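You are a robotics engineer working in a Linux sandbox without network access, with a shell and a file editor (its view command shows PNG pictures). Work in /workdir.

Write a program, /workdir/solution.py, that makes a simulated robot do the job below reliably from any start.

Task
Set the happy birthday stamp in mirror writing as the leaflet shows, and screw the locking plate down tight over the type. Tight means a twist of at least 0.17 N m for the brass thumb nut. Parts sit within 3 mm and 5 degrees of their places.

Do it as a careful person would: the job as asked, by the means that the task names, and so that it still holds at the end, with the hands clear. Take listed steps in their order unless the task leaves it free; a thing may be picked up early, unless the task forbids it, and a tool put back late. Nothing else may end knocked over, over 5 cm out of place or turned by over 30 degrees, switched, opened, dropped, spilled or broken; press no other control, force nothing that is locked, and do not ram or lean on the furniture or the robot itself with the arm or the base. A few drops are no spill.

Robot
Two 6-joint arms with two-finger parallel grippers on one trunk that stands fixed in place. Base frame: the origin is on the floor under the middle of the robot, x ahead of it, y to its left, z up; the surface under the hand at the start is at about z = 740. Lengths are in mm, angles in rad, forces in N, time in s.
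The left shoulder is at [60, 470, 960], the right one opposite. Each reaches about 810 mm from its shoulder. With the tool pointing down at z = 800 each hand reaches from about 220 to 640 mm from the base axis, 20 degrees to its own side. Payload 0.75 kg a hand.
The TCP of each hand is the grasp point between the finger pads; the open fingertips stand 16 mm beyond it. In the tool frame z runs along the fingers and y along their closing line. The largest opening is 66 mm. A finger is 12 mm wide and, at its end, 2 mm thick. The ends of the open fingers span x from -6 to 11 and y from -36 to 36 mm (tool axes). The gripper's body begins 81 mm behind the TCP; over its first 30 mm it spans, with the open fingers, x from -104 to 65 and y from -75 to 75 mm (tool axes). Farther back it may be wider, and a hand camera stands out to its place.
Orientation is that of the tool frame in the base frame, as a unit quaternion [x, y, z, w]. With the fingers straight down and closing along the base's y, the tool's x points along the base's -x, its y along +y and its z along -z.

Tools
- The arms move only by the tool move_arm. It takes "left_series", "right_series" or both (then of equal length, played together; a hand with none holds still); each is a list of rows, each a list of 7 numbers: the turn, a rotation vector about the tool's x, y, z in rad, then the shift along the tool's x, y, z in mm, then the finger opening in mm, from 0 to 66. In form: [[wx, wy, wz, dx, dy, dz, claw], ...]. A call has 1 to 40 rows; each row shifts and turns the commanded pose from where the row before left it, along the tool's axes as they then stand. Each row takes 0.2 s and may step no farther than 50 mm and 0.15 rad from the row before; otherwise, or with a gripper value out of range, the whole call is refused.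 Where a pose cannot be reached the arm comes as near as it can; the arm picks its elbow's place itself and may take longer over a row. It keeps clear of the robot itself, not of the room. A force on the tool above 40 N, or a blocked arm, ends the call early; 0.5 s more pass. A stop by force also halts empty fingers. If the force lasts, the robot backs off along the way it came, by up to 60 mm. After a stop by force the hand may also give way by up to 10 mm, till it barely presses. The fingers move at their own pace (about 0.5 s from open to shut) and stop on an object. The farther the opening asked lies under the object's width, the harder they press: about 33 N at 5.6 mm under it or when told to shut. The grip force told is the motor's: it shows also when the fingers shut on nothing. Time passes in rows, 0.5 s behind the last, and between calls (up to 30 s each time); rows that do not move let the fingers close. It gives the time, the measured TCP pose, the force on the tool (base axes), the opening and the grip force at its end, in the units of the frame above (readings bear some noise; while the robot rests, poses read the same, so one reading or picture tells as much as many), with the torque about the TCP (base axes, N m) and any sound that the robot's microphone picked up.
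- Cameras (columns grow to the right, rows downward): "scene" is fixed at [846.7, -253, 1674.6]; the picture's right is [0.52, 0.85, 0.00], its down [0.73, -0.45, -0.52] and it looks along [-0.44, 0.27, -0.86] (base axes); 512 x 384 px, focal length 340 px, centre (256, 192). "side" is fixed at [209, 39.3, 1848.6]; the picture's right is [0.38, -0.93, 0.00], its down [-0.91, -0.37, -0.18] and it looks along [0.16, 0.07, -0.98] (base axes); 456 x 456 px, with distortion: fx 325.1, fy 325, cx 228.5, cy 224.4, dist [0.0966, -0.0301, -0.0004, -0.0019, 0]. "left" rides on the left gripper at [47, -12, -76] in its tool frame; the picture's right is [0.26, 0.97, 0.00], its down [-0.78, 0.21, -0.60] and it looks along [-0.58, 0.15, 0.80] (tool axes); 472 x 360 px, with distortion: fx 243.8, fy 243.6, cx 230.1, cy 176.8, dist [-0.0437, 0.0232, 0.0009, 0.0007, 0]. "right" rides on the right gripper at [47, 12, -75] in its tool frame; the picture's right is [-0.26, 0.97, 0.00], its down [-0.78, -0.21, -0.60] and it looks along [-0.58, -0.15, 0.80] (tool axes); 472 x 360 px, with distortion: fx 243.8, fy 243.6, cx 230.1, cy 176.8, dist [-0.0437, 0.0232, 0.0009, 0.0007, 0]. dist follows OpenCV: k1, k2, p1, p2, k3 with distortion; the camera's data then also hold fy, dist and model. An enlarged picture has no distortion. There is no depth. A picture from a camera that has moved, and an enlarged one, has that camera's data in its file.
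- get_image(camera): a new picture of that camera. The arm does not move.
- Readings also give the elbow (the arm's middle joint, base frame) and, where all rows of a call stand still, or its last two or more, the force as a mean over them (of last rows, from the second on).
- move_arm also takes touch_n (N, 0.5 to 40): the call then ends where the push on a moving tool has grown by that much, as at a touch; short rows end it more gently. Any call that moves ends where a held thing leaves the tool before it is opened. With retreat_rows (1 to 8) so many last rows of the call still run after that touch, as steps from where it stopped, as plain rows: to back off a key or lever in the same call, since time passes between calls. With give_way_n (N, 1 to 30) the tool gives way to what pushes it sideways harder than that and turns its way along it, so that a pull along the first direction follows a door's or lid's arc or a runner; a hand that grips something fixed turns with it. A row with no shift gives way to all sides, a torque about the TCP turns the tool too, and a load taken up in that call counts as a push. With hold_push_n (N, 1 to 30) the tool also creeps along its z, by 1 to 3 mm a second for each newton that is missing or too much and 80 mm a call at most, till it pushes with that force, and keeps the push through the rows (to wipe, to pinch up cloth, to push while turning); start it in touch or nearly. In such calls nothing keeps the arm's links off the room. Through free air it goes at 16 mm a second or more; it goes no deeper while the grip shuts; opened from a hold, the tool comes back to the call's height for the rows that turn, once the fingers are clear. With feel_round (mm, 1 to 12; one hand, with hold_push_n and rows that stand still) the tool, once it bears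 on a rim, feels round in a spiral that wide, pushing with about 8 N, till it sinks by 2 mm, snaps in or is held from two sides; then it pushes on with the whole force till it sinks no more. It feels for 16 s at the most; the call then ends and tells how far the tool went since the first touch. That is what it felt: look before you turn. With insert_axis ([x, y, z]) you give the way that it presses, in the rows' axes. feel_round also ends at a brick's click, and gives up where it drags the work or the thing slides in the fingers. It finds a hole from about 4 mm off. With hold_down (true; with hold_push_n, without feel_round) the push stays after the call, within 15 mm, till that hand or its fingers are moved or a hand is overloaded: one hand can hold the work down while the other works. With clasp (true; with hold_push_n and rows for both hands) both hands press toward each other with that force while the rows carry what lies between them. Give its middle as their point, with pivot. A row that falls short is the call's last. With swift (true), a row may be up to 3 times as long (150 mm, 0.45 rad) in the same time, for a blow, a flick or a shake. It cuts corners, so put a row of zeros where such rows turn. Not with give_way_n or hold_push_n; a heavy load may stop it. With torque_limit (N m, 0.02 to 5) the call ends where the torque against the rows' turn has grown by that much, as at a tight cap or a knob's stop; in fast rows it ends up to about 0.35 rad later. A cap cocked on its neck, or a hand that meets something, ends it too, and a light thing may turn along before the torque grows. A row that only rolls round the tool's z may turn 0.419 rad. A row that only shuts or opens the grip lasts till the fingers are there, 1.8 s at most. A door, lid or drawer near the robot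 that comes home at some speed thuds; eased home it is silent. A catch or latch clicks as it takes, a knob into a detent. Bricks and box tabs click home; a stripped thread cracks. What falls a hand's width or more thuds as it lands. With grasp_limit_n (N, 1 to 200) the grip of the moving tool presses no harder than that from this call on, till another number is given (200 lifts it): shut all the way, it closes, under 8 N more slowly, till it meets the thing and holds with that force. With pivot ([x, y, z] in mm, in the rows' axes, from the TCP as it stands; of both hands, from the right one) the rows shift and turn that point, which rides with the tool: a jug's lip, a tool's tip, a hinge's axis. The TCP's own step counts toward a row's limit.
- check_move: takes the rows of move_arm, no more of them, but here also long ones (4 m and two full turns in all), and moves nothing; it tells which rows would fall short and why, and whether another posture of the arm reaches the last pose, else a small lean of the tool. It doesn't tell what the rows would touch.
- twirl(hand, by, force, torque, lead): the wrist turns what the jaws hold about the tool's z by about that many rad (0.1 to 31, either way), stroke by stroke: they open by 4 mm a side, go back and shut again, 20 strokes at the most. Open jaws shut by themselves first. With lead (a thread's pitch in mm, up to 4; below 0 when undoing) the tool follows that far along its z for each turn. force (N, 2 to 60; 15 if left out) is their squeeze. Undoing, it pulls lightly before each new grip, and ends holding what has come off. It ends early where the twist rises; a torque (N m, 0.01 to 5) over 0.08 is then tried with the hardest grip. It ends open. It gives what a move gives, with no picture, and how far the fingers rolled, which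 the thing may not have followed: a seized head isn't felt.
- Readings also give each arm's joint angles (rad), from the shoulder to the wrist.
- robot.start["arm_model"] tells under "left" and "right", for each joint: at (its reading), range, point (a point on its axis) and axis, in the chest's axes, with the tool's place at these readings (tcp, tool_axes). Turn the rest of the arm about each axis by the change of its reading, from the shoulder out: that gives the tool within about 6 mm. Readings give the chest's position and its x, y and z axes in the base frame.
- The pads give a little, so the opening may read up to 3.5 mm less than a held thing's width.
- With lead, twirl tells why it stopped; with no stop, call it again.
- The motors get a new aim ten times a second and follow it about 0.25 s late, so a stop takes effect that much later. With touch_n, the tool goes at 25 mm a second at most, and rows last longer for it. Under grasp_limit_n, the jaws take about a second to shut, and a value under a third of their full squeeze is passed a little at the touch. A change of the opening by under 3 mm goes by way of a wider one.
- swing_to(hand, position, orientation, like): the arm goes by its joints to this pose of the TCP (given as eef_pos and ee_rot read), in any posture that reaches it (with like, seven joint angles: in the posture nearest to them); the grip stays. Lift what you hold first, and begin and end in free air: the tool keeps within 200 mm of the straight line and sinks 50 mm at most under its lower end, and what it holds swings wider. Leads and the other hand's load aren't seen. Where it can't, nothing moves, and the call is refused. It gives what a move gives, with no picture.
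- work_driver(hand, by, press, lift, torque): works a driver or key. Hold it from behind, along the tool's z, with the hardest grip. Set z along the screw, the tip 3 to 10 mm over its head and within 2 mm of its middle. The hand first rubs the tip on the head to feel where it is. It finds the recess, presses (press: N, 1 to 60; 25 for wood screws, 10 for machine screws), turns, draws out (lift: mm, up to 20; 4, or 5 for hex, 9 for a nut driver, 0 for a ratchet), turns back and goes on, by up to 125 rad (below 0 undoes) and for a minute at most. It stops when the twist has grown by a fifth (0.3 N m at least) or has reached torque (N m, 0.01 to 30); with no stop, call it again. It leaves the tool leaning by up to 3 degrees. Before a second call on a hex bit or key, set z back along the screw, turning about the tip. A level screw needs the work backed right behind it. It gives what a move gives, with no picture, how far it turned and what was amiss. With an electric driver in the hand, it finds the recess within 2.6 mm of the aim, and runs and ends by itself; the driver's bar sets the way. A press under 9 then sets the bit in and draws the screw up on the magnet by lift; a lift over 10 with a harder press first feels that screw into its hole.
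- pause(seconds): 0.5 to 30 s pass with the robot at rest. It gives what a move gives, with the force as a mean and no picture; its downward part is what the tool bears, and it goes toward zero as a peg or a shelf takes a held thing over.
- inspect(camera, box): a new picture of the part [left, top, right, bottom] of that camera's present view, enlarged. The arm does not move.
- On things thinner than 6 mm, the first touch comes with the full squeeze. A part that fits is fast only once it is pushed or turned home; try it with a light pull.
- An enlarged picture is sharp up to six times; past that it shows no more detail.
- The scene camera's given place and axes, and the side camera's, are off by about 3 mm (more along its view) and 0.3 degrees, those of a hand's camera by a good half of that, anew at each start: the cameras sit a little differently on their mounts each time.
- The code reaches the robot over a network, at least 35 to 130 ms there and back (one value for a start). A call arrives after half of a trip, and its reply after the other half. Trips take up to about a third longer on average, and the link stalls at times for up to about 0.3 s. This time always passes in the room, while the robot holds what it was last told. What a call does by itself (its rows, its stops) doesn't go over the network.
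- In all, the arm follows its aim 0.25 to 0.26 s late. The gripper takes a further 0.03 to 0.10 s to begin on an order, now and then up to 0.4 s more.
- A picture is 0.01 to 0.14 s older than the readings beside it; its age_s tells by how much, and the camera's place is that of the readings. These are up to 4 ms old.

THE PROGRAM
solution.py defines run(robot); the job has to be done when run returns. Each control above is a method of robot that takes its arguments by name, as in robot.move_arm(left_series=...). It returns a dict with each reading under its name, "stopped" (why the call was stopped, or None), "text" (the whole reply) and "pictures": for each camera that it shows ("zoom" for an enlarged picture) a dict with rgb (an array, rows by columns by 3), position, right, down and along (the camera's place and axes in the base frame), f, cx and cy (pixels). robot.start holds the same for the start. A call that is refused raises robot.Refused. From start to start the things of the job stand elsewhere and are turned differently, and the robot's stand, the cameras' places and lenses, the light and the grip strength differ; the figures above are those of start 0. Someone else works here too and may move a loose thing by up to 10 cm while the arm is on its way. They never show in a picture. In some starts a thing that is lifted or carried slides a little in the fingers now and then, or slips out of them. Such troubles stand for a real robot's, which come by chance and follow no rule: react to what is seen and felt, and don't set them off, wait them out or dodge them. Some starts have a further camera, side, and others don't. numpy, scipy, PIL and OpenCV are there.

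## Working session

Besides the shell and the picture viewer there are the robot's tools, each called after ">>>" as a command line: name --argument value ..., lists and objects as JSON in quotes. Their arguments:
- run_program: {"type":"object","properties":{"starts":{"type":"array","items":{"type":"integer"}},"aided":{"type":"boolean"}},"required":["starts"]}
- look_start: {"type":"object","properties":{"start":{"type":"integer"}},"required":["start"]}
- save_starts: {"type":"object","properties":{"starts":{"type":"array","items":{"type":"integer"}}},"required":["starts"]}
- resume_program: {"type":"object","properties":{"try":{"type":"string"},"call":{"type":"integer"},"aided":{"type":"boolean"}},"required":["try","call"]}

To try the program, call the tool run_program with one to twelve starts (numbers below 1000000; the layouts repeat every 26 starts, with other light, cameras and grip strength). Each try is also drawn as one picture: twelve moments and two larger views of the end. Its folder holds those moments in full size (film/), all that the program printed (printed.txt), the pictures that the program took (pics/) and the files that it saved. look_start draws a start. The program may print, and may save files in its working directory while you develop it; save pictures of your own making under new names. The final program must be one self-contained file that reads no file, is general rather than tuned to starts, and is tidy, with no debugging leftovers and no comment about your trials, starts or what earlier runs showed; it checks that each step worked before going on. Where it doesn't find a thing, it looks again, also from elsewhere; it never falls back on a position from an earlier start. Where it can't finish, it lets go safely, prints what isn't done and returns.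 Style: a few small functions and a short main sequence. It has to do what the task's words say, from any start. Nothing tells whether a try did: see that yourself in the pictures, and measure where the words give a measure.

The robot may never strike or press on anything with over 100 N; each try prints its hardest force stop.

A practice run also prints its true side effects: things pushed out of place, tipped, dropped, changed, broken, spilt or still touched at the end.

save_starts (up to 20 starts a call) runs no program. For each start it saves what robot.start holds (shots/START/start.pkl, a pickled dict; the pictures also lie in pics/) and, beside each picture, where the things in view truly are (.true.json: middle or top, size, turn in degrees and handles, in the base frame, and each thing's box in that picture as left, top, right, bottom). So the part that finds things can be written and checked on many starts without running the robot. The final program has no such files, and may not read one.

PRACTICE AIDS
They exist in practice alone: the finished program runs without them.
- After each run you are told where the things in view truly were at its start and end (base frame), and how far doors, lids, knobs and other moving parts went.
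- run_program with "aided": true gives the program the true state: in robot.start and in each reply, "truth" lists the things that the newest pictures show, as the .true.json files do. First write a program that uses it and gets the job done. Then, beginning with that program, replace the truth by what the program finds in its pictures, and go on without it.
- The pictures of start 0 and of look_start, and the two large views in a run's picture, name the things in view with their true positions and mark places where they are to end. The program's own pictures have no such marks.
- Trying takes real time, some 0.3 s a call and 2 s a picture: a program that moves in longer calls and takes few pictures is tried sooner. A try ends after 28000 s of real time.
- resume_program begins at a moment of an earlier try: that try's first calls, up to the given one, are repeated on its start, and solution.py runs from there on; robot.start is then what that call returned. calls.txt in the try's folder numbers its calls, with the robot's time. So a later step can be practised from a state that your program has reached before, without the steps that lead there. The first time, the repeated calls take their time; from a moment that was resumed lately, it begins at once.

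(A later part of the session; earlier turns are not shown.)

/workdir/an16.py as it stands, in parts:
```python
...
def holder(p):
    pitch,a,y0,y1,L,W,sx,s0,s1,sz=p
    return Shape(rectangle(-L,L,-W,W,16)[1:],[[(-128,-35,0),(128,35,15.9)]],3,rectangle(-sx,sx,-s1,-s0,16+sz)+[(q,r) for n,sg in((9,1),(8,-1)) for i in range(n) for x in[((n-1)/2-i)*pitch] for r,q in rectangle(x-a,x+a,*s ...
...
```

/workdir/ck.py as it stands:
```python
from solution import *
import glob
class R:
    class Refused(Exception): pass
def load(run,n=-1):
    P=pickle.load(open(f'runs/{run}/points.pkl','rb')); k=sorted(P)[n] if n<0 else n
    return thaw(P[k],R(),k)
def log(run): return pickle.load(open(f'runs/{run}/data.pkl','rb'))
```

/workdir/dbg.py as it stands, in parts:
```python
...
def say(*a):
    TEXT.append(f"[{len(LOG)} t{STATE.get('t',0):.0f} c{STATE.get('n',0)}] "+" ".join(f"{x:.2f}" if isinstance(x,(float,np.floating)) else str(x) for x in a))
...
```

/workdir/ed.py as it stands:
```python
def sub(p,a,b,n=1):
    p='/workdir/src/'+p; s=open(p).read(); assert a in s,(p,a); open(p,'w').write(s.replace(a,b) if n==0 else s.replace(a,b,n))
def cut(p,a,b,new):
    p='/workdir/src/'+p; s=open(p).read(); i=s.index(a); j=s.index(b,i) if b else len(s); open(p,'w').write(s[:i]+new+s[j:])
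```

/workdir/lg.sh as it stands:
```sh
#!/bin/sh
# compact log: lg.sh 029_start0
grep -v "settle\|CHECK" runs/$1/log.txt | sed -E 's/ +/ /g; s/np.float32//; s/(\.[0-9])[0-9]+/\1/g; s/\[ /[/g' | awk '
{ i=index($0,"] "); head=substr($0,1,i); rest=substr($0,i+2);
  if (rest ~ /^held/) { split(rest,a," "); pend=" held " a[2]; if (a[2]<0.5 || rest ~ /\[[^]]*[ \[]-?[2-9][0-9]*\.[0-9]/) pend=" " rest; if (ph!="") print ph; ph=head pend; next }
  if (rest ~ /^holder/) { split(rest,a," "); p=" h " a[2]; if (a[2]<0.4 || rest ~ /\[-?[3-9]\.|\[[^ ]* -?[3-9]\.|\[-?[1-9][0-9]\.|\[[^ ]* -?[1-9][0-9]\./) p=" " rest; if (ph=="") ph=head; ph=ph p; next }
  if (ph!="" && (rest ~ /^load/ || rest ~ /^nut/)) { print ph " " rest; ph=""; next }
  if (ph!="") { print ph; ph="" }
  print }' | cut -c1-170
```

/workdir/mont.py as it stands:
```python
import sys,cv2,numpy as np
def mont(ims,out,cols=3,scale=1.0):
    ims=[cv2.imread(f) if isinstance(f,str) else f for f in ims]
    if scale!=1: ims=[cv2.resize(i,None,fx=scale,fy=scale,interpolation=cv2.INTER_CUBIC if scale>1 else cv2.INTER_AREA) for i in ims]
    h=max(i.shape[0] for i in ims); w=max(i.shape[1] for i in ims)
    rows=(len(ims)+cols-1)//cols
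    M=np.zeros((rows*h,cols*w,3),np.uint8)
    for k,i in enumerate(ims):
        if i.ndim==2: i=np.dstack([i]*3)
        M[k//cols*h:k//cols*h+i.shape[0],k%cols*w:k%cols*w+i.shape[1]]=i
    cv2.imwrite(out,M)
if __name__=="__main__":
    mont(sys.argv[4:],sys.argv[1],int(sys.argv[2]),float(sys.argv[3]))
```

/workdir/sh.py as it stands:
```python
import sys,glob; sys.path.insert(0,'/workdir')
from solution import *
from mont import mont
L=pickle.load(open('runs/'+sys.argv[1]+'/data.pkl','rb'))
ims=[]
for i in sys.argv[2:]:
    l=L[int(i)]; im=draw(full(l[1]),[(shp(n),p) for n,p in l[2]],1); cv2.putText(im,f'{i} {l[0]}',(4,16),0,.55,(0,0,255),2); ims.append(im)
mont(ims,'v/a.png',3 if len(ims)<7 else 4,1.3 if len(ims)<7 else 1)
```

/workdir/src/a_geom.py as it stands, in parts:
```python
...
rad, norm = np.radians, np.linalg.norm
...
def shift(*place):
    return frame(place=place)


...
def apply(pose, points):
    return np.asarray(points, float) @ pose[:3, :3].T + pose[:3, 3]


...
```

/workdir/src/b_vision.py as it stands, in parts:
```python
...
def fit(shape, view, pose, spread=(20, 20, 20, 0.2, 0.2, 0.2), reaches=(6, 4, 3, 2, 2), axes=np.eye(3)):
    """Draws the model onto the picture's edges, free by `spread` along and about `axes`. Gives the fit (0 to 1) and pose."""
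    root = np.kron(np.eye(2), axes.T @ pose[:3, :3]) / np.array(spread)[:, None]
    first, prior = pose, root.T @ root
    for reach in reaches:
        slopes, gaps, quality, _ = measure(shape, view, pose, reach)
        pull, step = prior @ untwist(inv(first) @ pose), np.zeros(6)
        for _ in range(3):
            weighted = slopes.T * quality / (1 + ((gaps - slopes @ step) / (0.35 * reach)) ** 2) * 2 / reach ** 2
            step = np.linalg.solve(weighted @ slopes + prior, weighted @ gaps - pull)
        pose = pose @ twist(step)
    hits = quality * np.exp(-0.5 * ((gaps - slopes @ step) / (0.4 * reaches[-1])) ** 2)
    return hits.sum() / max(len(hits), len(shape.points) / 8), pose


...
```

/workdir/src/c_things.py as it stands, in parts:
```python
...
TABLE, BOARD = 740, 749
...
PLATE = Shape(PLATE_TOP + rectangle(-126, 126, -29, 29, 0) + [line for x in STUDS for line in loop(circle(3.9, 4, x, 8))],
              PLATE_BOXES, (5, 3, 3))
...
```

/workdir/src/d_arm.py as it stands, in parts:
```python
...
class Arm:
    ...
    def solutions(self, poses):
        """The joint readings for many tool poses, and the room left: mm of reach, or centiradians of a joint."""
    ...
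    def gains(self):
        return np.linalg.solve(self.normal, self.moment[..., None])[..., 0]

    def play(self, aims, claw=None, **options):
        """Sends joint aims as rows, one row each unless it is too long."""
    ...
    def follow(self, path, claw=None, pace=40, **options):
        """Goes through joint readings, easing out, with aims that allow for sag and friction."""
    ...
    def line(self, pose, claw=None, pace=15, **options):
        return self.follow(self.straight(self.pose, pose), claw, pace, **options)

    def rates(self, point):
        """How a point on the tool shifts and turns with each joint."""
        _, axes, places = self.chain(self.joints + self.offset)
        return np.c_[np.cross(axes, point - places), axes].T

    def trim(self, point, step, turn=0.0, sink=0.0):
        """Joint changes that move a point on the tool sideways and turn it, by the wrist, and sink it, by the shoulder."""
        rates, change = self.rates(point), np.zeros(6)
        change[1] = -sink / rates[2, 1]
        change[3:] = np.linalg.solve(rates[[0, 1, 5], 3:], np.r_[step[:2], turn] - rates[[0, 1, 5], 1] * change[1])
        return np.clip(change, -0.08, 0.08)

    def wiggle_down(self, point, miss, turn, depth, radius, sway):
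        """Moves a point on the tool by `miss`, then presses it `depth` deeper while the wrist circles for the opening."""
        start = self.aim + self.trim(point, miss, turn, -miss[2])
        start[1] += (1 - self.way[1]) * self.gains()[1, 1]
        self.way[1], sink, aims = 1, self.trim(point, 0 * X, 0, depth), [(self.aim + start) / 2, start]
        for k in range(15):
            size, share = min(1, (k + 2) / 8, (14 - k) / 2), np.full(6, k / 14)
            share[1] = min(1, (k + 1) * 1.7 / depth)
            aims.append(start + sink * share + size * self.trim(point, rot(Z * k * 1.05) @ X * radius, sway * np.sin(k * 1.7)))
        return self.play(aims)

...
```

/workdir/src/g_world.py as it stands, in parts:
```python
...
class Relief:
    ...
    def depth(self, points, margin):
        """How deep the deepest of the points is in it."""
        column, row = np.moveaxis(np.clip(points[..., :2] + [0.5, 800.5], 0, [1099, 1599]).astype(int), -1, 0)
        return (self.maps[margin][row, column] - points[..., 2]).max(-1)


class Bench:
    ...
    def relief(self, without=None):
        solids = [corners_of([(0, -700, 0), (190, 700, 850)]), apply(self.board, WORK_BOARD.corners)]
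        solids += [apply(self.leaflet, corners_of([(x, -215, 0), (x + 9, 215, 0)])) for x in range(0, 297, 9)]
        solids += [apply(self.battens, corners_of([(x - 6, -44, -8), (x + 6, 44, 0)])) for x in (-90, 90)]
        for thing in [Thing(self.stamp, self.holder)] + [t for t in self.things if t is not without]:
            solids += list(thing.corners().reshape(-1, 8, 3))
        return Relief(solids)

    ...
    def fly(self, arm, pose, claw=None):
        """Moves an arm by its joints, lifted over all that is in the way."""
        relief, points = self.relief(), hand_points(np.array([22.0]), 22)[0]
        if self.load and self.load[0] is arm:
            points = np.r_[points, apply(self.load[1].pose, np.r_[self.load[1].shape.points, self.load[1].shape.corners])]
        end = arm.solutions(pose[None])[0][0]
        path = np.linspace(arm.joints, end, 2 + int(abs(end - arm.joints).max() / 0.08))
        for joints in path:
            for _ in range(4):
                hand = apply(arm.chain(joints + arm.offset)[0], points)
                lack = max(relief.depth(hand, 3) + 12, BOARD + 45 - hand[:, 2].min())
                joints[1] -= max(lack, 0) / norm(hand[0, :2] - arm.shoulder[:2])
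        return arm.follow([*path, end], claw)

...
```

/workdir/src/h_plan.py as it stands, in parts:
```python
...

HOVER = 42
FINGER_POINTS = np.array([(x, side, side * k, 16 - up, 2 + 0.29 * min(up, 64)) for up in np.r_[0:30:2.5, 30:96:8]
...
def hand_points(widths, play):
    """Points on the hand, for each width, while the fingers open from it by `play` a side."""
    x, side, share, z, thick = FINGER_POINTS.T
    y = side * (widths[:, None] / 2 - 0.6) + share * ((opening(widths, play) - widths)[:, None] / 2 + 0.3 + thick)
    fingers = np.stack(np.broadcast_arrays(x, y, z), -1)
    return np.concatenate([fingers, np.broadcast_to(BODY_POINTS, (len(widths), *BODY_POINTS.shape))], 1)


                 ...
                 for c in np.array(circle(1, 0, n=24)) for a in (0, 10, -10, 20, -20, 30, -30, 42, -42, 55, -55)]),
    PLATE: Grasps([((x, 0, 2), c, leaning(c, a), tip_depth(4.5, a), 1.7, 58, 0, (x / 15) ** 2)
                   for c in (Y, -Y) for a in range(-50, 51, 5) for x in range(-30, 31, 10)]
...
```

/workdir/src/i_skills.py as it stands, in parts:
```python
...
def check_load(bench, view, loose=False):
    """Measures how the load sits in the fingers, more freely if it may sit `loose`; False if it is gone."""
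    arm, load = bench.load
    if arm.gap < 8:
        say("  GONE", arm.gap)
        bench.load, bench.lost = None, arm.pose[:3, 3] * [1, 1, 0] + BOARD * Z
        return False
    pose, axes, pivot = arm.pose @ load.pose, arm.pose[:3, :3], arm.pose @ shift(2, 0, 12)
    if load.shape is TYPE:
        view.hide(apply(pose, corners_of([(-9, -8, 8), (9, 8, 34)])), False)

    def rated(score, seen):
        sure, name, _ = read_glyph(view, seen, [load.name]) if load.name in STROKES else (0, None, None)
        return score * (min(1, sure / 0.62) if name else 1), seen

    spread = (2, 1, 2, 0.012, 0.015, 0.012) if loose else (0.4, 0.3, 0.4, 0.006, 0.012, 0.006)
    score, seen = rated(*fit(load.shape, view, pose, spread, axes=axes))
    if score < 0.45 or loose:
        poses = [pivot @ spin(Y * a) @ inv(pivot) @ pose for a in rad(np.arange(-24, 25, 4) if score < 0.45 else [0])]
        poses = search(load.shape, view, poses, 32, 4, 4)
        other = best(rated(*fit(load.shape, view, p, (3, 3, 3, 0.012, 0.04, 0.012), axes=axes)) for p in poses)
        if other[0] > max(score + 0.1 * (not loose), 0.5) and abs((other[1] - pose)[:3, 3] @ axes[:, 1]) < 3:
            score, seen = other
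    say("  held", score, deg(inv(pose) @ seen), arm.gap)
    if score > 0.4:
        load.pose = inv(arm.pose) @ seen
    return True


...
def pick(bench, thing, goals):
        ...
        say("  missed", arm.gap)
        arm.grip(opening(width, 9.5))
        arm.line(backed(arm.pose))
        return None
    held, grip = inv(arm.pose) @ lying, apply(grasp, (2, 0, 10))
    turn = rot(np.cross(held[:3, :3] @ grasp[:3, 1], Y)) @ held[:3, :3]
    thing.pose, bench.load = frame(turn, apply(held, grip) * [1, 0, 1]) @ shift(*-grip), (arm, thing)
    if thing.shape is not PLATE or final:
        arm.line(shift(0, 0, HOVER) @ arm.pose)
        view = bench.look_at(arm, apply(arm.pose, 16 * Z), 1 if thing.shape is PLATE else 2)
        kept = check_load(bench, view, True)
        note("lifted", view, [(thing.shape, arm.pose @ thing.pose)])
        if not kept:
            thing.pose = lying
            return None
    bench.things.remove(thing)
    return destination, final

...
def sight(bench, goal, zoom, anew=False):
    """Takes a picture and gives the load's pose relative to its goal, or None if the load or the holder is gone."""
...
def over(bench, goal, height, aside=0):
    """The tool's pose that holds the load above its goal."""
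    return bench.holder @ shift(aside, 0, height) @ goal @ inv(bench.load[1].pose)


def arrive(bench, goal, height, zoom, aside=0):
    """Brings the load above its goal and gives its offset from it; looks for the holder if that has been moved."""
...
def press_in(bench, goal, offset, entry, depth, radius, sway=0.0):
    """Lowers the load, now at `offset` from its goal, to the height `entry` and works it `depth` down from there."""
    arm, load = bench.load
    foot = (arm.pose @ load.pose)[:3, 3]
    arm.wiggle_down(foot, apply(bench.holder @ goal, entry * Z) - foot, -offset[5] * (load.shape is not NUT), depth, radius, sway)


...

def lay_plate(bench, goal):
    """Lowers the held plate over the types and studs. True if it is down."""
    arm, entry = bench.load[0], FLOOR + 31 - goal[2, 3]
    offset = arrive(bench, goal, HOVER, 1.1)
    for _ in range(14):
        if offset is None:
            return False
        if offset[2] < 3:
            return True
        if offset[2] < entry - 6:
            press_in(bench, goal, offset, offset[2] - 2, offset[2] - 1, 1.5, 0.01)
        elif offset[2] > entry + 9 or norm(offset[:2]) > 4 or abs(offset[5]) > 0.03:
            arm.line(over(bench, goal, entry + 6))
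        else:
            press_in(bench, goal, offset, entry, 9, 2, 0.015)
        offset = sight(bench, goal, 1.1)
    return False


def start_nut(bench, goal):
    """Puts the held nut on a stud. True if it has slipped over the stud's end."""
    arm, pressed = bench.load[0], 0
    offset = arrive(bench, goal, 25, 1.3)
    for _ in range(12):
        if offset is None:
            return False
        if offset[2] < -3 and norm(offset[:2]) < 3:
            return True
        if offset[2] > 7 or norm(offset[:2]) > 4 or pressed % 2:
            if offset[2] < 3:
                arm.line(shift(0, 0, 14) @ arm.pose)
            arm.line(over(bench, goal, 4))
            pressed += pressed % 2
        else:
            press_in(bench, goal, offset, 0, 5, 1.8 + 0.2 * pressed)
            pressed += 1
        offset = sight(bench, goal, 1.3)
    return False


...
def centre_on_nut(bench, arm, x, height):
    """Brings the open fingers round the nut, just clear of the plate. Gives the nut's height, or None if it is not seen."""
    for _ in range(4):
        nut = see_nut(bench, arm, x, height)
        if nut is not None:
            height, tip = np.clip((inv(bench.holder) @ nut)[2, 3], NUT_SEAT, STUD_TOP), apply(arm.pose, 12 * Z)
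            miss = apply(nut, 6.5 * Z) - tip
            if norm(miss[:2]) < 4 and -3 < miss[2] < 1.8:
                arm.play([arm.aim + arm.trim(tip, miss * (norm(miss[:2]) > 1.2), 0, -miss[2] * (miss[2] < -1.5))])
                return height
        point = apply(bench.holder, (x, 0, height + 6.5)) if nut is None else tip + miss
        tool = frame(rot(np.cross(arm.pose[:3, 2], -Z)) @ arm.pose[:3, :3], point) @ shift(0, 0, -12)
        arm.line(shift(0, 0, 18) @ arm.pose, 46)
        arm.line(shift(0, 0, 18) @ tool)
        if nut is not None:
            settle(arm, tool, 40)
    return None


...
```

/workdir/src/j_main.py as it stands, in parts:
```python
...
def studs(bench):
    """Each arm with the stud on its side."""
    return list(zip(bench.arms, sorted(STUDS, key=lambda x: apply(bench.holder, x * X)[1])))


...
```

```bash
cd /workdir; for s in 1 19 7; do echo == $s; ./lg.sh 030_start$s | awk '/plan plate/{p=1} p' | head -70; done | cut -c1-150
```

```text
== 1
[167 t871 c469] plan plate [644. 33. 759.] left 33.2 False tilt 32.1 327
[168 t882 c472] hover 0.8 [5.5 -0.0 -1.4 -1.8 0.6 -0.0]
[168 t889 c477] put [-1.8 4.2 -1.8 0.3 -0.3 -0.7 ]
[169 t894 c481] hover 0.8 [-2.4 3.4 0.0 -1.8 0.8 -0.8]
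[169 t894 c481] plan plate [624. 44. 759.] left 11.0 True tilt 40.8 166
[170 t901 c483] hover 0.8 [0.9 1.1 -0.6 1.6 -1.4 0.2]
[170 t910 c490] held 0.7
[171 t912 c492] held 0.7 h 0.6 load [0.2 -0.0 37.3 0.8 -0.5 0.0]
[172 t914 c494] held 0.7 h 0.6 load [-1.3 2.2 27.0 0.7 -0.1 -0.2]
[173 t919 c496] held 0.7 h 0.6 load [0.2 -2.3 25.4 -0.6 -0.2 0.2]
[174 t923 c498] held 0.7 h 0.5 load [-1.6 -2.2 24.7 -1. -0.2 0.3]
[175 t928 c500] held 0.7 h 0.5 load [-2.3 -2.7 25.2 -1.4 -0.3 -0.1]
[176 t932 c502] held 0.7 h 0.5 load [-2.5 -1.8 25.4 -1.3 -0.3 0.1]
[177 t937 c504] held 0.0 [0.0 -0.0 -0.0 -0.0 0.2 -0.0] 53.7 holder 0.3 [-0.3 -0.2 0.2 -0.0 -0.0 -0.1] load [-0.8 3.1 1.6 -0.1 -1.8 0.0]
[178 t941 c507] holder 0.4 [1.5 -3.0 0.7 -0.2 -0. 1.0]
[179 t941 c507] SET plate 0.2 [1.5 -1.3 3.6 0.7 0.0 -0.1] 0 None
[179 t945 c509] h 0.4
[180 t945 c509] SET plate 0.4 [0.2 -0.1 0.0 -0.7 -0.7 -0.5] 0 None
[180 t945 c509] plan nut [461. -280. 742.] right 124.6 True tilt 0.7 11
[181 t955 c512] hover 0.7 [0.7 -6.4 9.6 0.8 1.1 -0.0]
[181 t955 c512] plan nut [462. -286. 752.] right 1.0 True tilt 0.9 66
[182 t959 c514] hover 0.6 [1.1 1.0 -1.3 0.2 0.8 -0.0]
[182 t964 c518] held 0.6 [1.1 -0.5 2.1 -0.0 1.3 -0. ] 23.6
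[183 t968 c520] held 0.6 holder 0.1 [0.9 1.3 -0.2 0.0 0.1 -0.5] load [0.0 -0.0 23.8 -0.2 0.1 0.0]
[185 t978 c523] locate holder 0.5 [493.9 43.5 750.8 1.1 -1.2 -97.1]
[185 t1002 c526] held 0.6 holder 0.1 [1.8 -1.1 -0.4 0.1 0.0 0.7] load [0.8 -0.9 24.4 -0.4 -0.4 -0.0]
[187 t1011 c529] locate holder 0.4 [494.2 44.7 749.3 0.0 -0.3 -97.2]
[187 t1034 c532] held 0.6 holder 0.1 [5.8 1.4 -0.2 0. -0.0 -1.9] load [1.1 0.9 25.2 -0.1 0.0 0.0]
[189 t1044 c535] locate holder 0.4 [492.7 45.5 749.5 0.3 -0.4 -97.3]
[189 t1065 c536] rest 0 2.5
[189 t1074 c538] resync [4.1 12.6 -28.6 2.3 14.9 -1.6]
[189 t1075 c540] held 0.5
[189 t1075 c540] rest 0 2.6
[189 t1077 c541] put [0.2 0.7 -0.6 -0.0 -0.1 0.0]
[190 t1081 c545] hover 0.6 [-0.1 0.8 -2.7 1.0 1.7 -0. ]
[190 t1081 c545] plan nut [412. 5. 751.] right 4.4 True tilt 2.0 44
[191 t1084 c547] hover 0.6 [0.2 -0.7 0.3 0.9 -0.2 -0.1]
[191 t1089 c551] held 0.5
[192 t1092 c553] held 0.6 holder 0.1 [5.4 1.2 -0.1 -0.0 0.0 -1.6] load [1.7 -1.2 21.1 -0.2 0.1 -0.0]
[193 t1102 c555] resync [-2.0 21.2 -41.7 5.4 26.4 1.1 ]
[194 t1103 c557] locate holder 0.5 [493.8 44.5 750.4 1.2 -1.0 -97.1]
[194 t1132 c559] resync [-1.2 -11.5 26.3 0.5 -9.5 -2.6]
[194 t1132 c561] held 0.6 holder 0.1 [3.6 2.8 0.2 -0.0 -0.0 -1.9] load [1.1 -1.2 24.5 -0.0 0.0 -0.0]
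[195 t1142 c563] resync [-0.5 -14.1 30.1 -2.0 -11.6 0.9]
[196 t1143 c565] locate holder 0.5 [494.9 44.3 750.7 1.3 -1.1 -97.0]
[196 t1170 c568] held 0.6 holder 0.1 [3.7 -0.9 -0.7 -0.0 -0. -2.0] load [1.5 0.7 25.1 0.2 -0.0 0.0]
[198 t1179 c571] locate holder 0.4 [493.9 44.5 749.7 0.1 0.0 -97.1]
[198 t1200 c572] rest 0 3.6
[198 t1209 c575] held 0.5
[198 t1209 c575] rest 0 4.1
[198 t1211 c576] put [-1.2 0.0 -0.8 -0.0 0.2 -0.0]
[199 t1215 c580] hover 0.6 [-0.8 0.2 -2.7 1.8 1.7 0. ]
[199 t1215 c580] plan nut [411. 4. 751.] right 4.7 True tilt 2.5 33
[200 t1218 c582] hover 0.6 [-0.2 0.1 -0.1 0.4 -0.0 -0.0]
[200 t1224 c587] held 0.6 [-0.3 -0.2 2.1 -2.7 -2.3 -0.0] 23.8
[201 t1228 c589] held 0.6 holder 0.3 [3.2 -1.7 0.1 -0.0 -0.1 -0.4] load [1.4 -2.4 19.1 -0.7 -0.2 0.2]
[203 t1238 c592] locate holder 0.4 [493.8 45.5 749.5 0.2 -0.1 -97.1]
[203 t1265 c595] held 0.7 holder 0.3 [4.6 -2.0 0.6 -0.0 -0.3 -0.6] load [0.8 -1.0 24.2 -0.1 -0.1 -0.0]
[204 t1275 c597] resync [-2. -21.3 41.2 -1.2 -19.1 -2.9]
[205 t1276 c599] locate holder 0.5 [494.4 44.4 750.8 1.2 -1.2 -97.1]
[205 t1300 c602] held 0.7 holder 0.3 [2.4 -1.6 1.6 0.1 -0.2 0.0] load [0.6 -1.7 24.7 -0.3 -0.1 0.1]
[207 t1310 c605] locate holder 0.5 [494.8 44.9 750.3 1.4 -1.3 -97.1 ]
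[207 t1328 c606] rest 2 5.2
[207 t1337 c609] held 0.5
[207 t1337 c609] rest 2 5.2
[207 t1339 c610] put [-1.8 0.9 -1.4 0.0 0.3 0.0]
[208 t1343 c614] hover 0.6 [-1.2 0.2 -1.9 2.0 -0.3 -0. ]
[208 t1343 c614] plan nut [411. 3. 752.] right 3.4 True tilt 2.1 253
[209 t1347 c616] hover 0.6 [-2.7 0.6 -0.5 -0.3 0.7 0.1]
[209 t1352 c620] held 0.5 [-0.3 0.2 2.3 -0.5 0.0 0. ] 23.4
== 19
[154 t804 c428] plan plate [588. 103. 759.] left 6.8 True tilt 30.0 116
[154 t814 c430] resync [0.3 15.2 -24.5 -1.6 6.6 2.8]
[155 t814 c432] hover 0.8 [-11.9 1.4 1.5 0.1 1.0 0.2]
[155 t814 c432] plan plate [586. 91. 761.] left 7.3 True tilt 31.0 116
[156 t816 c434] hover 0.8 [0.3 0.1 -0.5 -0.2 -0.3 0.0]
[156 t826 c441] held 0.6
[157 t828 c443] held 0.7 h 0.6 load [1.3 -1.6 36.8 0.2 -0.1 0.1]
[158 t831 c445] held 0.7 h 0.6 load [1.8 -0.1 27.8 -0.1 -0.0 0. ]
[159 t835 c447] held 0.5 holder 0.6 [-1.8 -3.0 -0.0 0.3 0.1 -0.2] load [-0.9 -0.5 12.9 0.2 -1.3 0.1]
[160 t840 c449] held 0.5 h 0.6 load [-0.3 -0.8 0.0 0.5 -1.5 0.1]
[161 t844 c452] h 0.7
[162 t844 c452] SET plate 0.8 [-0.9 -1.0 0.2 0.2 0.0 0.1] 0 None
[162 t844 c452] plan nut [573. -227. 743.] right 1.2 True tilt 0.7 99
[163 t853 c455] hover 0.6 [-0.7 -3.1 8.3 0.6 0.4 -0.0]
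[163 t859 c460] held 0.5
[164 t864 c462] held 0.6 h 0.4 load [-1.8 -0.9 25.7 0.0 0.0 0.3 ]
[165 t866 c464] held 0.6 h 0.4 load [0.2 0.1 3.4 -0.2 -0.1 -0.2]
[166 t871 c466] held 0.5 holder 0.3 [1.9 2.3 -0.1 0.0 0.2 -0.8 ] load [3.4 1.0 -7.8 -0.8 -0.3 -0.5]
[167 t873 c467] rest 0 1.5
[167 t875 c469] held 0.4 [-0.4 0. -0.1 0.0 -0.1 0. ] 23.4
[167 t875 c469] rest 0 1.2
[167 t878 c470] put [0.7 -0.1 -0.2 -0.0 -0.2 0.1]
[168 t883 c474] hover 0.6 [0.9 -0.4 -1.3 -0.5 -0.7 -0. ]
[168 t883 c474] plan nut [354. -4. 753.] right 0.7 True tilt 0.9 176
[169 t888 c476] hover 0.6 [-3.1 1.0 0.3 0.4 -0. 0.0]
[169 t893 c480] held 0.6
[170 t895 c482] held 0.6 holder 0.4 [9.2 0.3 0.4 -0.0 -0.0 -0.8] load [-9.0 1.0 24.4 -0.0 -0.5 0.9]
[171 t898 c484] held 0.6 holder 0.3 [0.1 -0.5 0.1 0.0 -0.0 0.3] load [0.5 -1.9 0.2 -0.4 -0.6 -0.1 ]
[172 t902 c486] held 0.6 h 0.4 load [-2.3 1.9 -4.6 0.2 -0.4 -0.1]
[173 t906 c489] held 0.6 holder 0.3 [0.3 0.5 0.2 0.1 -0.1 -0.0] load [0.1 -0.2 0.0 -0.0 -0.3 0.0]
[174 t910 c491] held 0.6 holder 0.3 [0.4 0.1 0.0 0.0 0.0 0.0] load [-1.2 1.0 -1.7 0.1 0.1 0.4]
[175 t914 c494] held 0.6 holder 0.3 [0.1 0.1 0.0 0.1 0.0 -0.1] load [0.7 0.9 2.7 -0.1 -0.2 0.3]
[176 t918 c496] held 0.6 holder 0.3 [1.0 -0.1 0.5 0.1 -0.2 -0.0] load [-1.5 1.0 -4.8 -0.2 0.0 0.1]
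[177 t925 c499] h 0.5 nut 0.5 [112. -1.0 30.3 0.5 0.1 0.6] [-1.3 -2.2 15.8]
[178 t931 c504] h 0.5 nut 0.5 [111.7 -1.7 29.1 -0.1 -0.1 -0.3] [-0.0 -0.4 17.7]
[179 t938 c506] stroke 2.7 23.6 0.1
[179 t943 c508] h 0.5 nut 0.5 [111.6 -1.6 28.7 -0.0 0.0 1.7] [-1.0 -3.4 15.3]
[180 t949 c513] h 0.6 nut 0.5 [111.5 -1.7 28.0 -0.4 -0.2 0.0] [-0.1 -0.6 17.6 ]
[181 t957 c515] stroke 2.7 23.3 0.0
[181 t961 c517] h 0.5 nut 0.5 [111.4 -1.6 27.8 -0.2 -0.2 1.4] [-1.3 -2.9 15.3]
[182 t966 c521] h 0.6 nut 0.5 [111.2 -2.1 27.4 -0.4 -0.1 -0.3] [-0.8 0.2 18.3]
[183 t974 c523] stroke 2.7 23.5 0.0
[183 t977 c525] h 0.5 nut 0.5 [112.1 -0.6 27.5 -0.1 -0.1 1.3] [-0.7 -1.5 14.1]
[184 t983 c529] h 0.6 nut 0.5 [112.4 -0.5 27.7 0.0 0. -0.0] [-1. -0.2 18.0]
[185 t988 c531] stroke 2.7 23.5 0.0
[185 t993 c533] h 0.6 nut 0.5 [112.1 -0.6 26.8 0.0 -0.3 0.7] [-0.9 -1.3 15.0]
[186 t998 c537] h 0.6 nut 0.5 [112.2 -0.8 26.8 0.0 0.2 -0.1] [-0.2 -0.1 16.2]
[187 t1003 c541] h 0.6 nut 0.4 [112.2 -0.9 26.3 0.2 0.3 0.1] [-0.8 -0.3 19.1]
[188 t1009 c543] stroke 2.7 23.6 0.0
[188 t1013 c545] holder 0.2 [6.8 -21.1 0.2 0.0 -0.2 7.2] nut 0.1 [111.8 0.7 25.7 -0.0 -0.0 0. ] [-2.0 -6.8 15.5]
[189 t1017 c548] holder 0.2 [2.8 -16.5 0.0 -0.3 -0.1 4.1 ] nut 0.1 [114.8 -7.7 28.5 -0.0 0.2 0. ] [-9.9 -3.3 32.3]
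[190 t1021 c551] holder 0.2 [2.1 -16.7 0.2 -0.2 -0.0 4.1] nut 0.1 [114.5 -6.4 30.1 -0.2 -0.1 -0. ] [-9.8 -2.2 36.9]
[191 t1025 c554] holder 0.2 [2.1 -16.5 0.1 -0.2 -0.0 4.2] nut 0.1 [113.2 -6.8 30.2 0.2 -0.1 -0. ] [-6.9 -2.6 31.7]
[192 t1032 c558] plan nut [529. 251. 743.] left 6.7 True tilt 9.4 166
[193 t1044 c561] hover 0.0 [-1.2 -3.6 0.5 0.6 0.6 -0.0]
[194 t1044 c561] look round visit
[195 t1050 c563] plan nut [477. 335. 747.] left 6.7 True tilt 9.4 23
[196 t1055 c565] hover 0.5 [-1.0 -2.8 4.1 -0.5 0.3 -0.0]
[196 t1060 c569] held 0.6
[197 t1067 c571] held 0.6 holder 0.3 [4.7 -12.2 0.6 -0.1 -0.1 0.3] load [1.2 -0.9 24.9 -0.0 -0.1 -0.0]
[199 t1073 c573] locate holder 0.6 [406.6 79.1 748.6 0.3 0.4 -104.6]
[199 t1095 c575] held 0.6 h 0.4 load [-0.4 -2.2 26.9 0.1 0.3 -0.0]
[200 t1098 c577] held 0.6 holder 0.3 [-0.3 0.6 -0.0 -0.0 -0.0 -0.1] load [-0.5 0.4 5.7 0.4 0.2 0.0]
[201 t1100 c578] rest 1 5.2
[201 t1102 c580] held 0.5
[201 t1102 c580] rest 1 5.2
[201 t1104 c581] put [-0.2 -1.8 -2.1 -0.1 0.0 0.0]
[202 t1108 c585] hover 0.7 [-1. -0.5 -4.9 0.0 -0.3 0. ]
[202 t1108 c585] plan nut [475. -2. 749.] right 9.6 True tilt 9.8 122
[203 t1119 c588] hover 0.6 [-0.0 0.4 2.8 -0.5 -0.4 -0.0]
== 7
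[156 t805 c431] plan plate [588. -14. 759.] right 23.4 False tilt 23.2 358
[157 t815 c434] hover 0.8 [-1.2 0.3 -0.3 -1.3 -0.4 0.3]
[157 t824 c440] put [-0.3 4.1 -4.7 0.1 0.3 0.3]
[158 t829 c444] hover 0.8 [0.4 2.0 0.9 -1.2 -0.5 -0.7]
[158 t829 c444] plan plate [569. -28. 760.] right 5.4 True tilt 25.6 254
[159 t831 c446] hover 0.8 [0.2 -1.4 0.7 0.9 -0.0 -0.4]
[159 t839 c452] held 0.6
[160 t841 c454] held 0.6 holder 0.5 [3.5 -1.6 0.2 -0.2 -0.0 -0.3] load [1.2 0.7 35.1 0.2 0.7 0.7]
[161 t844 c456] held 0.7 h 0.6 load [-0.5 2.7 25.4 0.1 0.1 0.5]
[162 t849 c458] held 0.6 h 0.6 load [1.0 0.3 14.2 -0.5 0.5 -0.1]
[163 t854 c460] held 0.6 holder 0.6 [3.6 -2.2 -0.5 0.1 -0.2 0.1] load [0.8 -0.3 -1.3 -0.3 1.3 -0.1]
[164 t858 c463] h 0.6
[165 t858 c463] SET plate 0.7 [1.5 0.1 -0.0 -0.2 0.2 0.2] 0 None
[165 t858 c463] plan nut [590. -169. 747.] right 7.6 True tilt 9.6 232
[165 t861 c464] resync [-6.9 -16.4 27.8 1.3 -17.5 -8.8]
[166 t862 c466] hover 0.6 [-2.2 -4.1 5.0 0.8 -0.7 0.0]
[166 t868 c471] held 0.6
[167 t878 c473] held 0.7 h 0.5 load [0.8 1.4 24.3 0.1 -0.4 -0.4]
[168 t880 c475] held 0.7 h 0.4 load [0.7 -0.8 4.6 0.1 -0.0 -0.1]
[169 t885 c477] held 0.6 holder 0.3 [6.6 1.2 0.2 0. -0.0 -1.1] load [3.5 -1.1 -8.9 -0.1 -0.8 -0.2]
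[170 t887 c478] rest 127 7.8
[170 t889 c480] held 0.6 [0.6 0.3 0.1 7.6 -7.9 -0.0] 23.3
[170 t889 c480] rest 1 4.0
[170 t891 c481] put [0.4 -0.1 -0.7 -0.0 -0.0 0.2]
[171 t897 c485] hover 0.6 [1.3 0.7 -1.0 0.2 -1.6 0. ]
[171 t897 c485] plan nut [356. -226. 753.] right 0.3 True tilt 1.6 209
[172 t900 c487] hover 0.7 [-0.6 -0.4 -1.6 -0.3 -0.4 -0.0]
[172 t906 c492] held 0.6 [-0.0 0.2 3.1 -0.0 -0.3 -0. ] 23.6
[173 t908 c494] held 0.7 holder 0.5 [15.0 -2.2 0.0 0.5 0.4 -0.5] load [2.2 -0.9 23.5 0.0 -0.5 -0.0]
[175 t913 c496] locate holder 0.6 [375. -55.7 749.1 -0.0 0.0 -100.8]
[175 t932 c498] held 0.7 holder 0.6 [3.8 -0.9 -0.5 0.4 -0.1 -0.2] load [-1.3 1.3 23.3 -0.2 -0.7 -0.0]
[176 t935 c500] held 0.7 h 0.6 load [1.5 0.4 4.5 -0.1 -0.2 -0.0]
[177 t940 c502] held 0.4 [-0. 0.1 0.0 -0.0 0.1 0. ] 23.7 h 0.6 load [-1.5 -0.2 -6.2 -0.3 0.0 0.2 ]
[178 t947 c505] h 0.5 nut 0.6 [111.6 -1.5 31.2 -0.2 -0.2 0.5] [0.5 -1.5 12.3 ]
[179 t954 c510] h 0.6 nut 0.6 [111.5 -1.3 31.2 -0.1 0.0 -0.1] [0.5 -0.1 16.9]
[180 t959 c512] stroke 2.7 23.7 0.0
[180 t963 c514] h 0.5 nut 0.6 [111.5 -1.7 30.2 0.0 -0.0 0.5] [0.5 -0.5 16.2]
[181 t968 c518] h 0.6 nut 0.6 [111.3 -1.7 30.0 -0.1 -0.1 -0.1] [1.0 0.0 17.3]
[182 t976 c520] stroke 2.7 23.4 0.0
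[182 t980 c522] h 0.5 nut 0.6 [111.5 -2.0 28.3 0.6 0.1 0.5] [-1.7 -1.1 16.8]
[183 t988 c524] stroke 2.7 23.9 0.0
[183 t991 c526] h 0.5 nut 0.6 [111.3 -1.5 28.2 -0.0 -0.0 0.9] [-0.1 -0.8 16.5]
[184 t997 c530] h 0.6 nut 0.6 [111.5 -1.2 28.9 -0.2 -0.1 -0.4] [1.0 1.1 17.9]
[185 t1004 c532] stroke 2.7 23.5 0.0
[185 t1008 c534] h 0.6 nut 0.6 [111.3 -1.2 27.9 0.1 0.0 1.8] [-0.1 -1.0 15.5]
[186 t1015 c539] h 0.6 nut 0.7 [111.4 -1.3 27.4 -0.1 -0.2 -0.1] [0.7 0.2 17.1 ]
[187 t1020 c541] stroke 2.7 23.6 0.0
[187 t1024 c543] h 0.6 nut 0.6 [111.2 -1.5 26.4 -0.2 -0.2 -0.0] [-0.3 -0.1 16.5]
[188 t1030 c547] h 0.6 nut 0.6 [111.3 -1.3 26.5 -0.0 -0.0 -0.0] [0.8 -0.6 17.4]
[189 t1036 c549] stroke 2.7 23.2 0.0
[189 t1039 c551] h 0.5 nut 0.6 [111.4 -1.2 25.8 -0.2 -0.1 0.9] [0.4 -1.3 15.7]
[190 t1045 c555] h 0.6 nut 0.6 [111.5 -1.3 25.1 0.0 -0. 0.1 ] [-0.0 -0.6 17.6]
[191 t1055 c557] stroke 2.7 23.4 0.0
[191 t1060 c559] h 0.6 nut 0.6 [111.7 -1.6 24.5 -0.2 -0.1 -0.2] [0.0 -1.2 16.5]
[192 t1067 c564] h 0.6 nut 0.6 [111.5 -1.5 24.8 -0.1 -0.0 -0.3] [0.6 2.4 17.0]
[193 t1077 c566] stopped stopped in row 21 (right hand): the torque grew by the amount asked; the commanded pose is now the measured one
[193 t1078 c567] stroke 0.0 23.6 -0.0
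[193 t1081 c569] h 0.5 nut 0.6 [111.2 -1.8 24.6 -0.0 -0.1 1.2] [-1.4 -0.5 16.4]
[194 t1086 c573] h 0.5 nut 0.6 [111.9 -1.3 24.3 0.0 0.1 -0.0] [1.1 0.1 19.3]
[195 t1090 c575] stopped stopped in row 4 (right hand): the torque grew by the amount asked; the commanded pose is now the measured one
[195 t1090 c576] stroke -2.7 23.8 0.0
[195 t1094 c578] plan nut [565. 159. 745.] left 3.9 True tilt 0.6 44
[196 t1106 c581] hover 0.6 [-2.5 6.0 6. -0.4 1.8 0.0]
[196 t1111 c585] held 0.6 [0.6 0.6 2.9 0.7 0.9 -0.0] 23.8
[197 t1115 c587] held 0.6 h 0.6 load [-0.0 -1.4 22.7 -0.2 -0.4 0.0]
[198 t1118 c589] held 0.7 h 0.5 load [-0.0 0.4 3.2 -0.2 0.1 -0.1]
[199 t1123 c591] held 0.6 h 0.5 load [2.1 -0.3 -8.6 -0.5 0.3 -0.3]
[200 t1130 c594] holder 0.3 [0.1 -0.8 -0.2 -0.0 0.1 -0.7] nut 0.6 [-112.0 -1.1 29.9 1.1 -0.2 0.7] [-0.6 -0.3 12.5]
[201 t1136 c598] holder 0.3 [0.7 -0.2 -0.3 0.0 -0.0 0.1] nut 0.6 [-112.2 -1.0 29.4 0.5 -0.8 -0.1] [-0.7 0.8 20.5]
[202 t1144 c600] stroke 2.7 23.6 0.0
```

```bash
cd /workdir; cp -r src src_bak030; cat > e1.py <<'EOF'
from ed import *
# arm: nudge
sub('d_arm.py','''    def wiggle_down(self''','''    def nudge(self, change, rows=1):
        """Turns joints by small amounts, against their friction, and leaves them all at ease so that none creeps on."""
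        friction, way = self.gains()[:, 1], np.sign(change) * (abs(change) > 0.001)
        start, self.way = self.aim - self.way * friction, np.zeros(6)
        pushed = np.linspace(start, start + change, rows + 1)[1:] + way * friction
        return self.play([*pushed, pushed[-1], start + change])

    def wiggle_down(self''')
# fit score floor
sub('b_vision.py','max(len(hits), len(shape.points) / 8)','max(len(hits), min(len(shape.points) / 8, 90))')
# fly clearance
sub('g_world.py','''        relief, points = self.relief(), hand_points(np.array([22.0]), 22)[0]
        if self.load and self.load[0] is arm:
            points = np.r_[points, apply(self.load[1].pose, np.r_[self.load[1].shape.points, self.load[1].shape.corners])]
''','''        relief, points, clearance = self.relief(), hand_points(np.array([22.0]), 22)[0], 18
        if self.load and self.load[0] is arm:
            shape = self.load[1].shape
            points = np.r_[points, apply(self.load[1].pose, np.r_[shape.points, shape.corners])]
            clearance = 35 if shape is PLATE else clearance
''')
sub('g_world.py','relief.depth(hand, 3) + 12,','relief.depth(hand, 3) + clearance,')
sub('h_plan.py','1.7, 58, 0, (x / 15) ** 2)','1.7, 58, 0, (x / 6) ** 2)')
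# lost place
sub('i_skills.py','''        bench.load, bench.lost = None, arm.pose[:3, 3] * [1, 1, 0] + BOARD * Z
        return False
''','''        bench.load, bench.lost = None, (bench.lost + arm.pose[:3, 3]) * [0.5, 0.5, 0] + BOARD * Z
        return False
    bench.lost = arm.pose[:3, 3]
''')
sub('i_skills.py','''        arm.line(shift(0, 0, HOVER) @ arm.pose)
        view = bench.look_at''','''        arm.line(shift(0, 0, PLATE_HOVER if thing.shape is PLATE else HOVER) @ arm.pose)
        view = bench.look_at''')
sub('h_plan.py','HOVER = 42','HOVER, PLATE_HOVER = 42, 64')
cut('i_skills.py','def lay_plate','def start_nut','''def line_up(bench, goal, height):
    """Steers the hovering load by the wrist till the shoulder alone would sink it to `height` over its goal.

    Gives the load's offset, or None, and the shoulder's turn for each millimetre.
    """
    arm, load = bench.load
    for k in range(8):
        offset = sight(bench, goal, 1.1)
        if offset is None:
            return None
        foot = (arm.pose @ load.pose)[:3, 3]
        miss = apply(bench.holder @ goal, height * Z) - foot
        change = arm.trim(foot, miss, -offset[5], -miss[2]) * [0, 0, 0, 1, 1, 1]
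        step = arm.rates(foot) @ change
        say("  line", step[:3] @ bench.holder[:3, :3], step[5] * 1000)
        if (abs(np.r_[step[:3] @ bench.holder[:3, :2], step[5]]) < np.array([0.9, 0.5, 0.006]) * (1 + k / 6)).all():
            break
        arm.nudge(change)
    return offset


def lay_plate(bench, goal):
    """Lowers the held plate over the types and studs. True if it is down."""
    arm, load = bench.load
    offset = arrive(bench, goal, PLATE_HOVER, 1.1)
    for _ in range(4):
        if offset is None:
            return False
        foot = (arm.pose @ load.pose)[:3, 3]
        lowering = np.eye(6)[1] / -arm.rates(foot)[2, 1]
        arm.follow([arm.solutions(over(bench, goal, 19)[None])[0][0] - 14 * lowering], pace=15)
        arm.nudge(np.zeros(6))
        offset = line_up(bench, goal, 19)
        if offset is None:
            return False
        arm.nudge(lowering * (offset[2] - 13), 8)
        for k in range(6):
            offset = sight(bench, goal, 1.1)
            if offset is None or offset[2] < 3:
                return offset is not None
            if offset[2] < 14.5:
                press_in(bench, goal, offset, offset[2] - 2, offset[2] - 1, 1.5, 0.01)
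            elif k < 2:
                arm.wiggle_down((arm.pose @ load.pose)[:3, 3], 0 * X, 0, 2, 1.2 + 0.6 * k, 0.006)
            else:
                break
        arm.line(shift(0, 0, 45 - offset[2]) @ arm.pose)
        offset = sight(bench, goal, 1.1, True)
    return False


''')
sub('i_skills.py','''    """Steers the hovering load by the wrist till the shoulder alone would sink it to `height` over its goal.

    Gives the load's offset, or None, and the shoulder's turn for each millimetre.
    """''','''    """Steers the load by the wrist till the shoulder alone would sink it to `height` over its goal. Gives its offset."""''')
sub('i_skills.py','if offset[2] < -3 and norm(offset[:2]) < 3:','if offset[2] < -3.5 and norm(offset[:2]) < 8:')
sub('i_skills.py','''                arm.play([arm.aim + arm.trim(tip, miss * (norm(miss[:2]) > 1.2), 0, -miss[2] * (miss[2] < -1.5))])
''','''                arm.nudge(arm.trim(tip, miss * (norm(miss[:2]) > 1.2), 0, -miss[2] * (miss[2] < -1.5)))
''')
EOF
python e1.py; ./mk.sh; ./lg.sh 030_start12 | grep -n "hover 0.[0-3]" | head -40; ./lg.sh 030_start0 | tail -50
```

```text
55:[71 t400 c183] hover 0.3 [0.2 -1.5 1.6 -0.4 -0.1 -2.3]
57:[73 t406 c185] hover 0.3 [0.9 0.5 0.6 -0.1 -0.2 0.8]
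59:[75 t412 c187] hover 0.3 [-0.7 -0.6 -0.6 0.2 -0.2 0.5]
61:[77 t416 c189] hover 0.3 [0.0 -0.4 1.8 -0.3 -0.1 -1.4]
117:[117 t640 c306] hover 0.3 [1.6 2.1 0.3 -0.5 -0.0 -1.5]
119:[119 t651 c308] hover 0.2 [-1.5 0.0 1.9 0.6 1.6 -2.8]
121:[121 t661 c310] hover 0.3 [-0.8 -0.4 -0.9 -0.2 0.8 0.9]
132:[127 t706 c329] hover 0.1 [2.8 0.2 0.2 -0.5 -4.0 -0.1]
145:[134 t750 c350] hover 0.3 [0.0 0.3 1.3 -0.1 -0.0 -1.4]
147:[136 t759 c352] hover 0.3 [-0. -0.9 -0.5 -0.1 0.7 0.2]
149:[138 t768 c354] hover 0.3 [0.2 0.7 0.2 0.0 -0.8 0.0]
151:[140 t778 c356] hover 0.3 [-0.6 0.2 1.1 0.0 0.2 -0.7]
153:[142 t788 c358] hover 0.3 [-0.9 -0.2 1.4 -0.3 0.9 -0.2]
220:[190 t1041 c486] hover 0.3 [-1.1 3.7 1.2 0.2 -1.1 -0.8]
254:[217 t1160 c561] hover 0.1 [0.7 9.0 -0.9 -0.2 -0.0 -0.4]
281:[237 t1290 c618] hover 0.3 [-11.6 -7.1 -0.9 -1.2 -0.9 0.3 ]
304:[256 t1409 c672] hover 0.3 [-6.6 -11.1 3.7 -1.2 -1.1 -0.1]
330:[276 t1520 c725] hover 0.3 [4.7 -3.1 -8.5 -0.0 0.5 2.5]
[76 t401 c190] plan P [289. -75. 765.] right 2.4 True tilt 0.5 220
[77 t405 c192] hover 0.6 [-1.4 -0.7 -0.1 -0.2 -0.7 -0.4]
[77 t410 c196] held 0.6
[78 t415 c198] held 0.6 holder 0.6 [-3.4 1.7 -0.1 -0.1 -0.0 -0.0] load [1.2 -2.5 42.1 -0.3 0.8 -0.1]
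[79 t417 c200] held 0.5 h 0.6 load [-0.6 1.2 9.5 -0.2 0.1 -0.4]
[80 t422 c202] held 0.5 h 0.6 load [-0.1 0.3 -1.1 -0.2 -0.0 -0.2]
[81 t425 c205] h 0.6
[82 t425 c205] SET P 0.5 [-0.9 0.5 1.6 0.0 -0.1 0.6] 0.9 P
[82 t425 c205] plan Y [324. -293. 766.] right 5.4 True tilt 10.2 335
[83 t432 c207] hover 0.5 [1.8 -1.6 0.4 -0.4 0.2 -0.2]
[83 t440 c213] held 0.7
[84 t442 c214] stopped stopped in row 8 (right hand): the held thing left the tool; the commanded pose is now the measured one
[84 t443 c216] GONE 0.2
[84 t443 c216] look round visit
[85 t447 c218] look round comb
[87 t477 c224] plan Y [283. -337. 761.] right 9.9 False tilt 0.2 342
[88 t494 c226] hover 0.5 [0.8 -1.5 6.5 0.2 0.1 -0.2 ]
[88 t500 c231] held 0.5
[89 t500 c231] rest 0 0.0
[89 t505 c233] held 0.6
[89 t505 c233] rest 0 0.0
[89 t508 c234] put [-0.3 -0.3 0.2 0.1 -0.1 0.1]
[90 t512 c238] hover 0.5 [0.6 -0.6 1.7 -0.0 0.6 -0.2]
[90 t512 c238] plan Y [316. -0. 767.] left 1.8 True tilt 9.3 211
[91 t524 c241] hover 0.4 [-0.4 0.5 -2.1 0.6 -1.5 1.5]
[91 t531 c247] held 0.6
[92 t535 c249] held 0.6 h 0.7 load [-3.6 2.5 45.8 0.1 1.1 0.2]
[93 t538 c251] held 0.5 h 0.6 load [-2.5 1.7 9.3 0.3 0.0 0. ]
[94 t542 c253] held 0.6 h 0.6 load [0.9 0.7 -0.2 -0.2 -1.1 -0.0]
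[95 t546 c256] h 0.6
[96 t546 c256] SET Y 0.5 [-0.4 0.6 1.0 0.3 0.5 0.5] 0.8 Y
[96 t546 c256] plan flower [422. 323. 762.] left 1.4 True tilt 9.7 210
[97 t552 c258] hover 0.6 [0.2 0.0 2.0 0.3 -0.5 0.2]
[97 t557 c262] held 0.5
[98 t563 c264] held 0.6 h 0.6 load [-0.6 0.6 43.8 -0.0 0.9 -0.0]
[99 t565 c266] held 0.5 h 0.6 load [-0.1 0.1 9.2 0.0 -0.1 -0.1]
[100 t570 c268] held 0.6 h 0.6 load [0.9 0.5 -0.2 0.0 -0.6 0.3]
[101 t573 c271] h 0.6
[102 t573 c271] SET flower 0.5 [-0.5 0.5 0.5 0.4 0.5 1.0] 0.8 flower
[102 t573 c271] plan None [391. 25. 777.] right 32.2 False tilt 48.2 79
[103 t585 c274] hover 0.3 [-8.1 2.7 -5.3 -0.6 -0.6 1.1]
[104 t585 c274] plan None [396. -54. 781.] right 38.1 False tilt 49.1 79
[105 t589 c276] hover 0.3 [5.1 2.9 -2.7 0.1 -1.2 0.5]
[106 t589 c276] plan None [396. -84. 779.] right 32.4 False tilt 49.6 79
[107 t594 c278] hover 0.2 [0.2 -3. -1.2 -0.4 -0.4 2.3]
[108 t594 c278] look round visit
[109 t603 c280] look round comb
[110 t634 c285] resync [-1.5 -13.6 27.8 -1.9 -12.6 -0.7]
[111 t635 c287] plan None [394. 27. 779.] right inf False tilt 49.9 0
[111 t635 c287] GAVEUP the type is out of reach
```

```bash
cd /workdir; python sh.py 030_start0 85 86 109 110 2>&1 | tail -1; python -c "
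from ck import *
L=log('030_start0')
print([(i,l[0]) for i,l in enumerate(L) if i>83])"
```

```text
[(84, 'observe'), (85, 'comb'), (86, 'comb'), (87, 'hover'), (88, 'lifted'), (89, 'hover'), (90, 'hover'), (91, 'lifted'), (92, 'sight'), (93, 'sight'), (94, 'sight'), (95, 'set'), (96, 'hover'), (97, 'lifted'), (98, 'sight'), (99, 'sight'), (100, 'sight'), (101, 'set'), (102, 'hover'), (103, 'observe'), (104, 'hover'), (105, 'observe'), (106, 'hover'), (107, 'observe'), (108, 'observe'), (109, 'comb'), (110, 'comb')]
```

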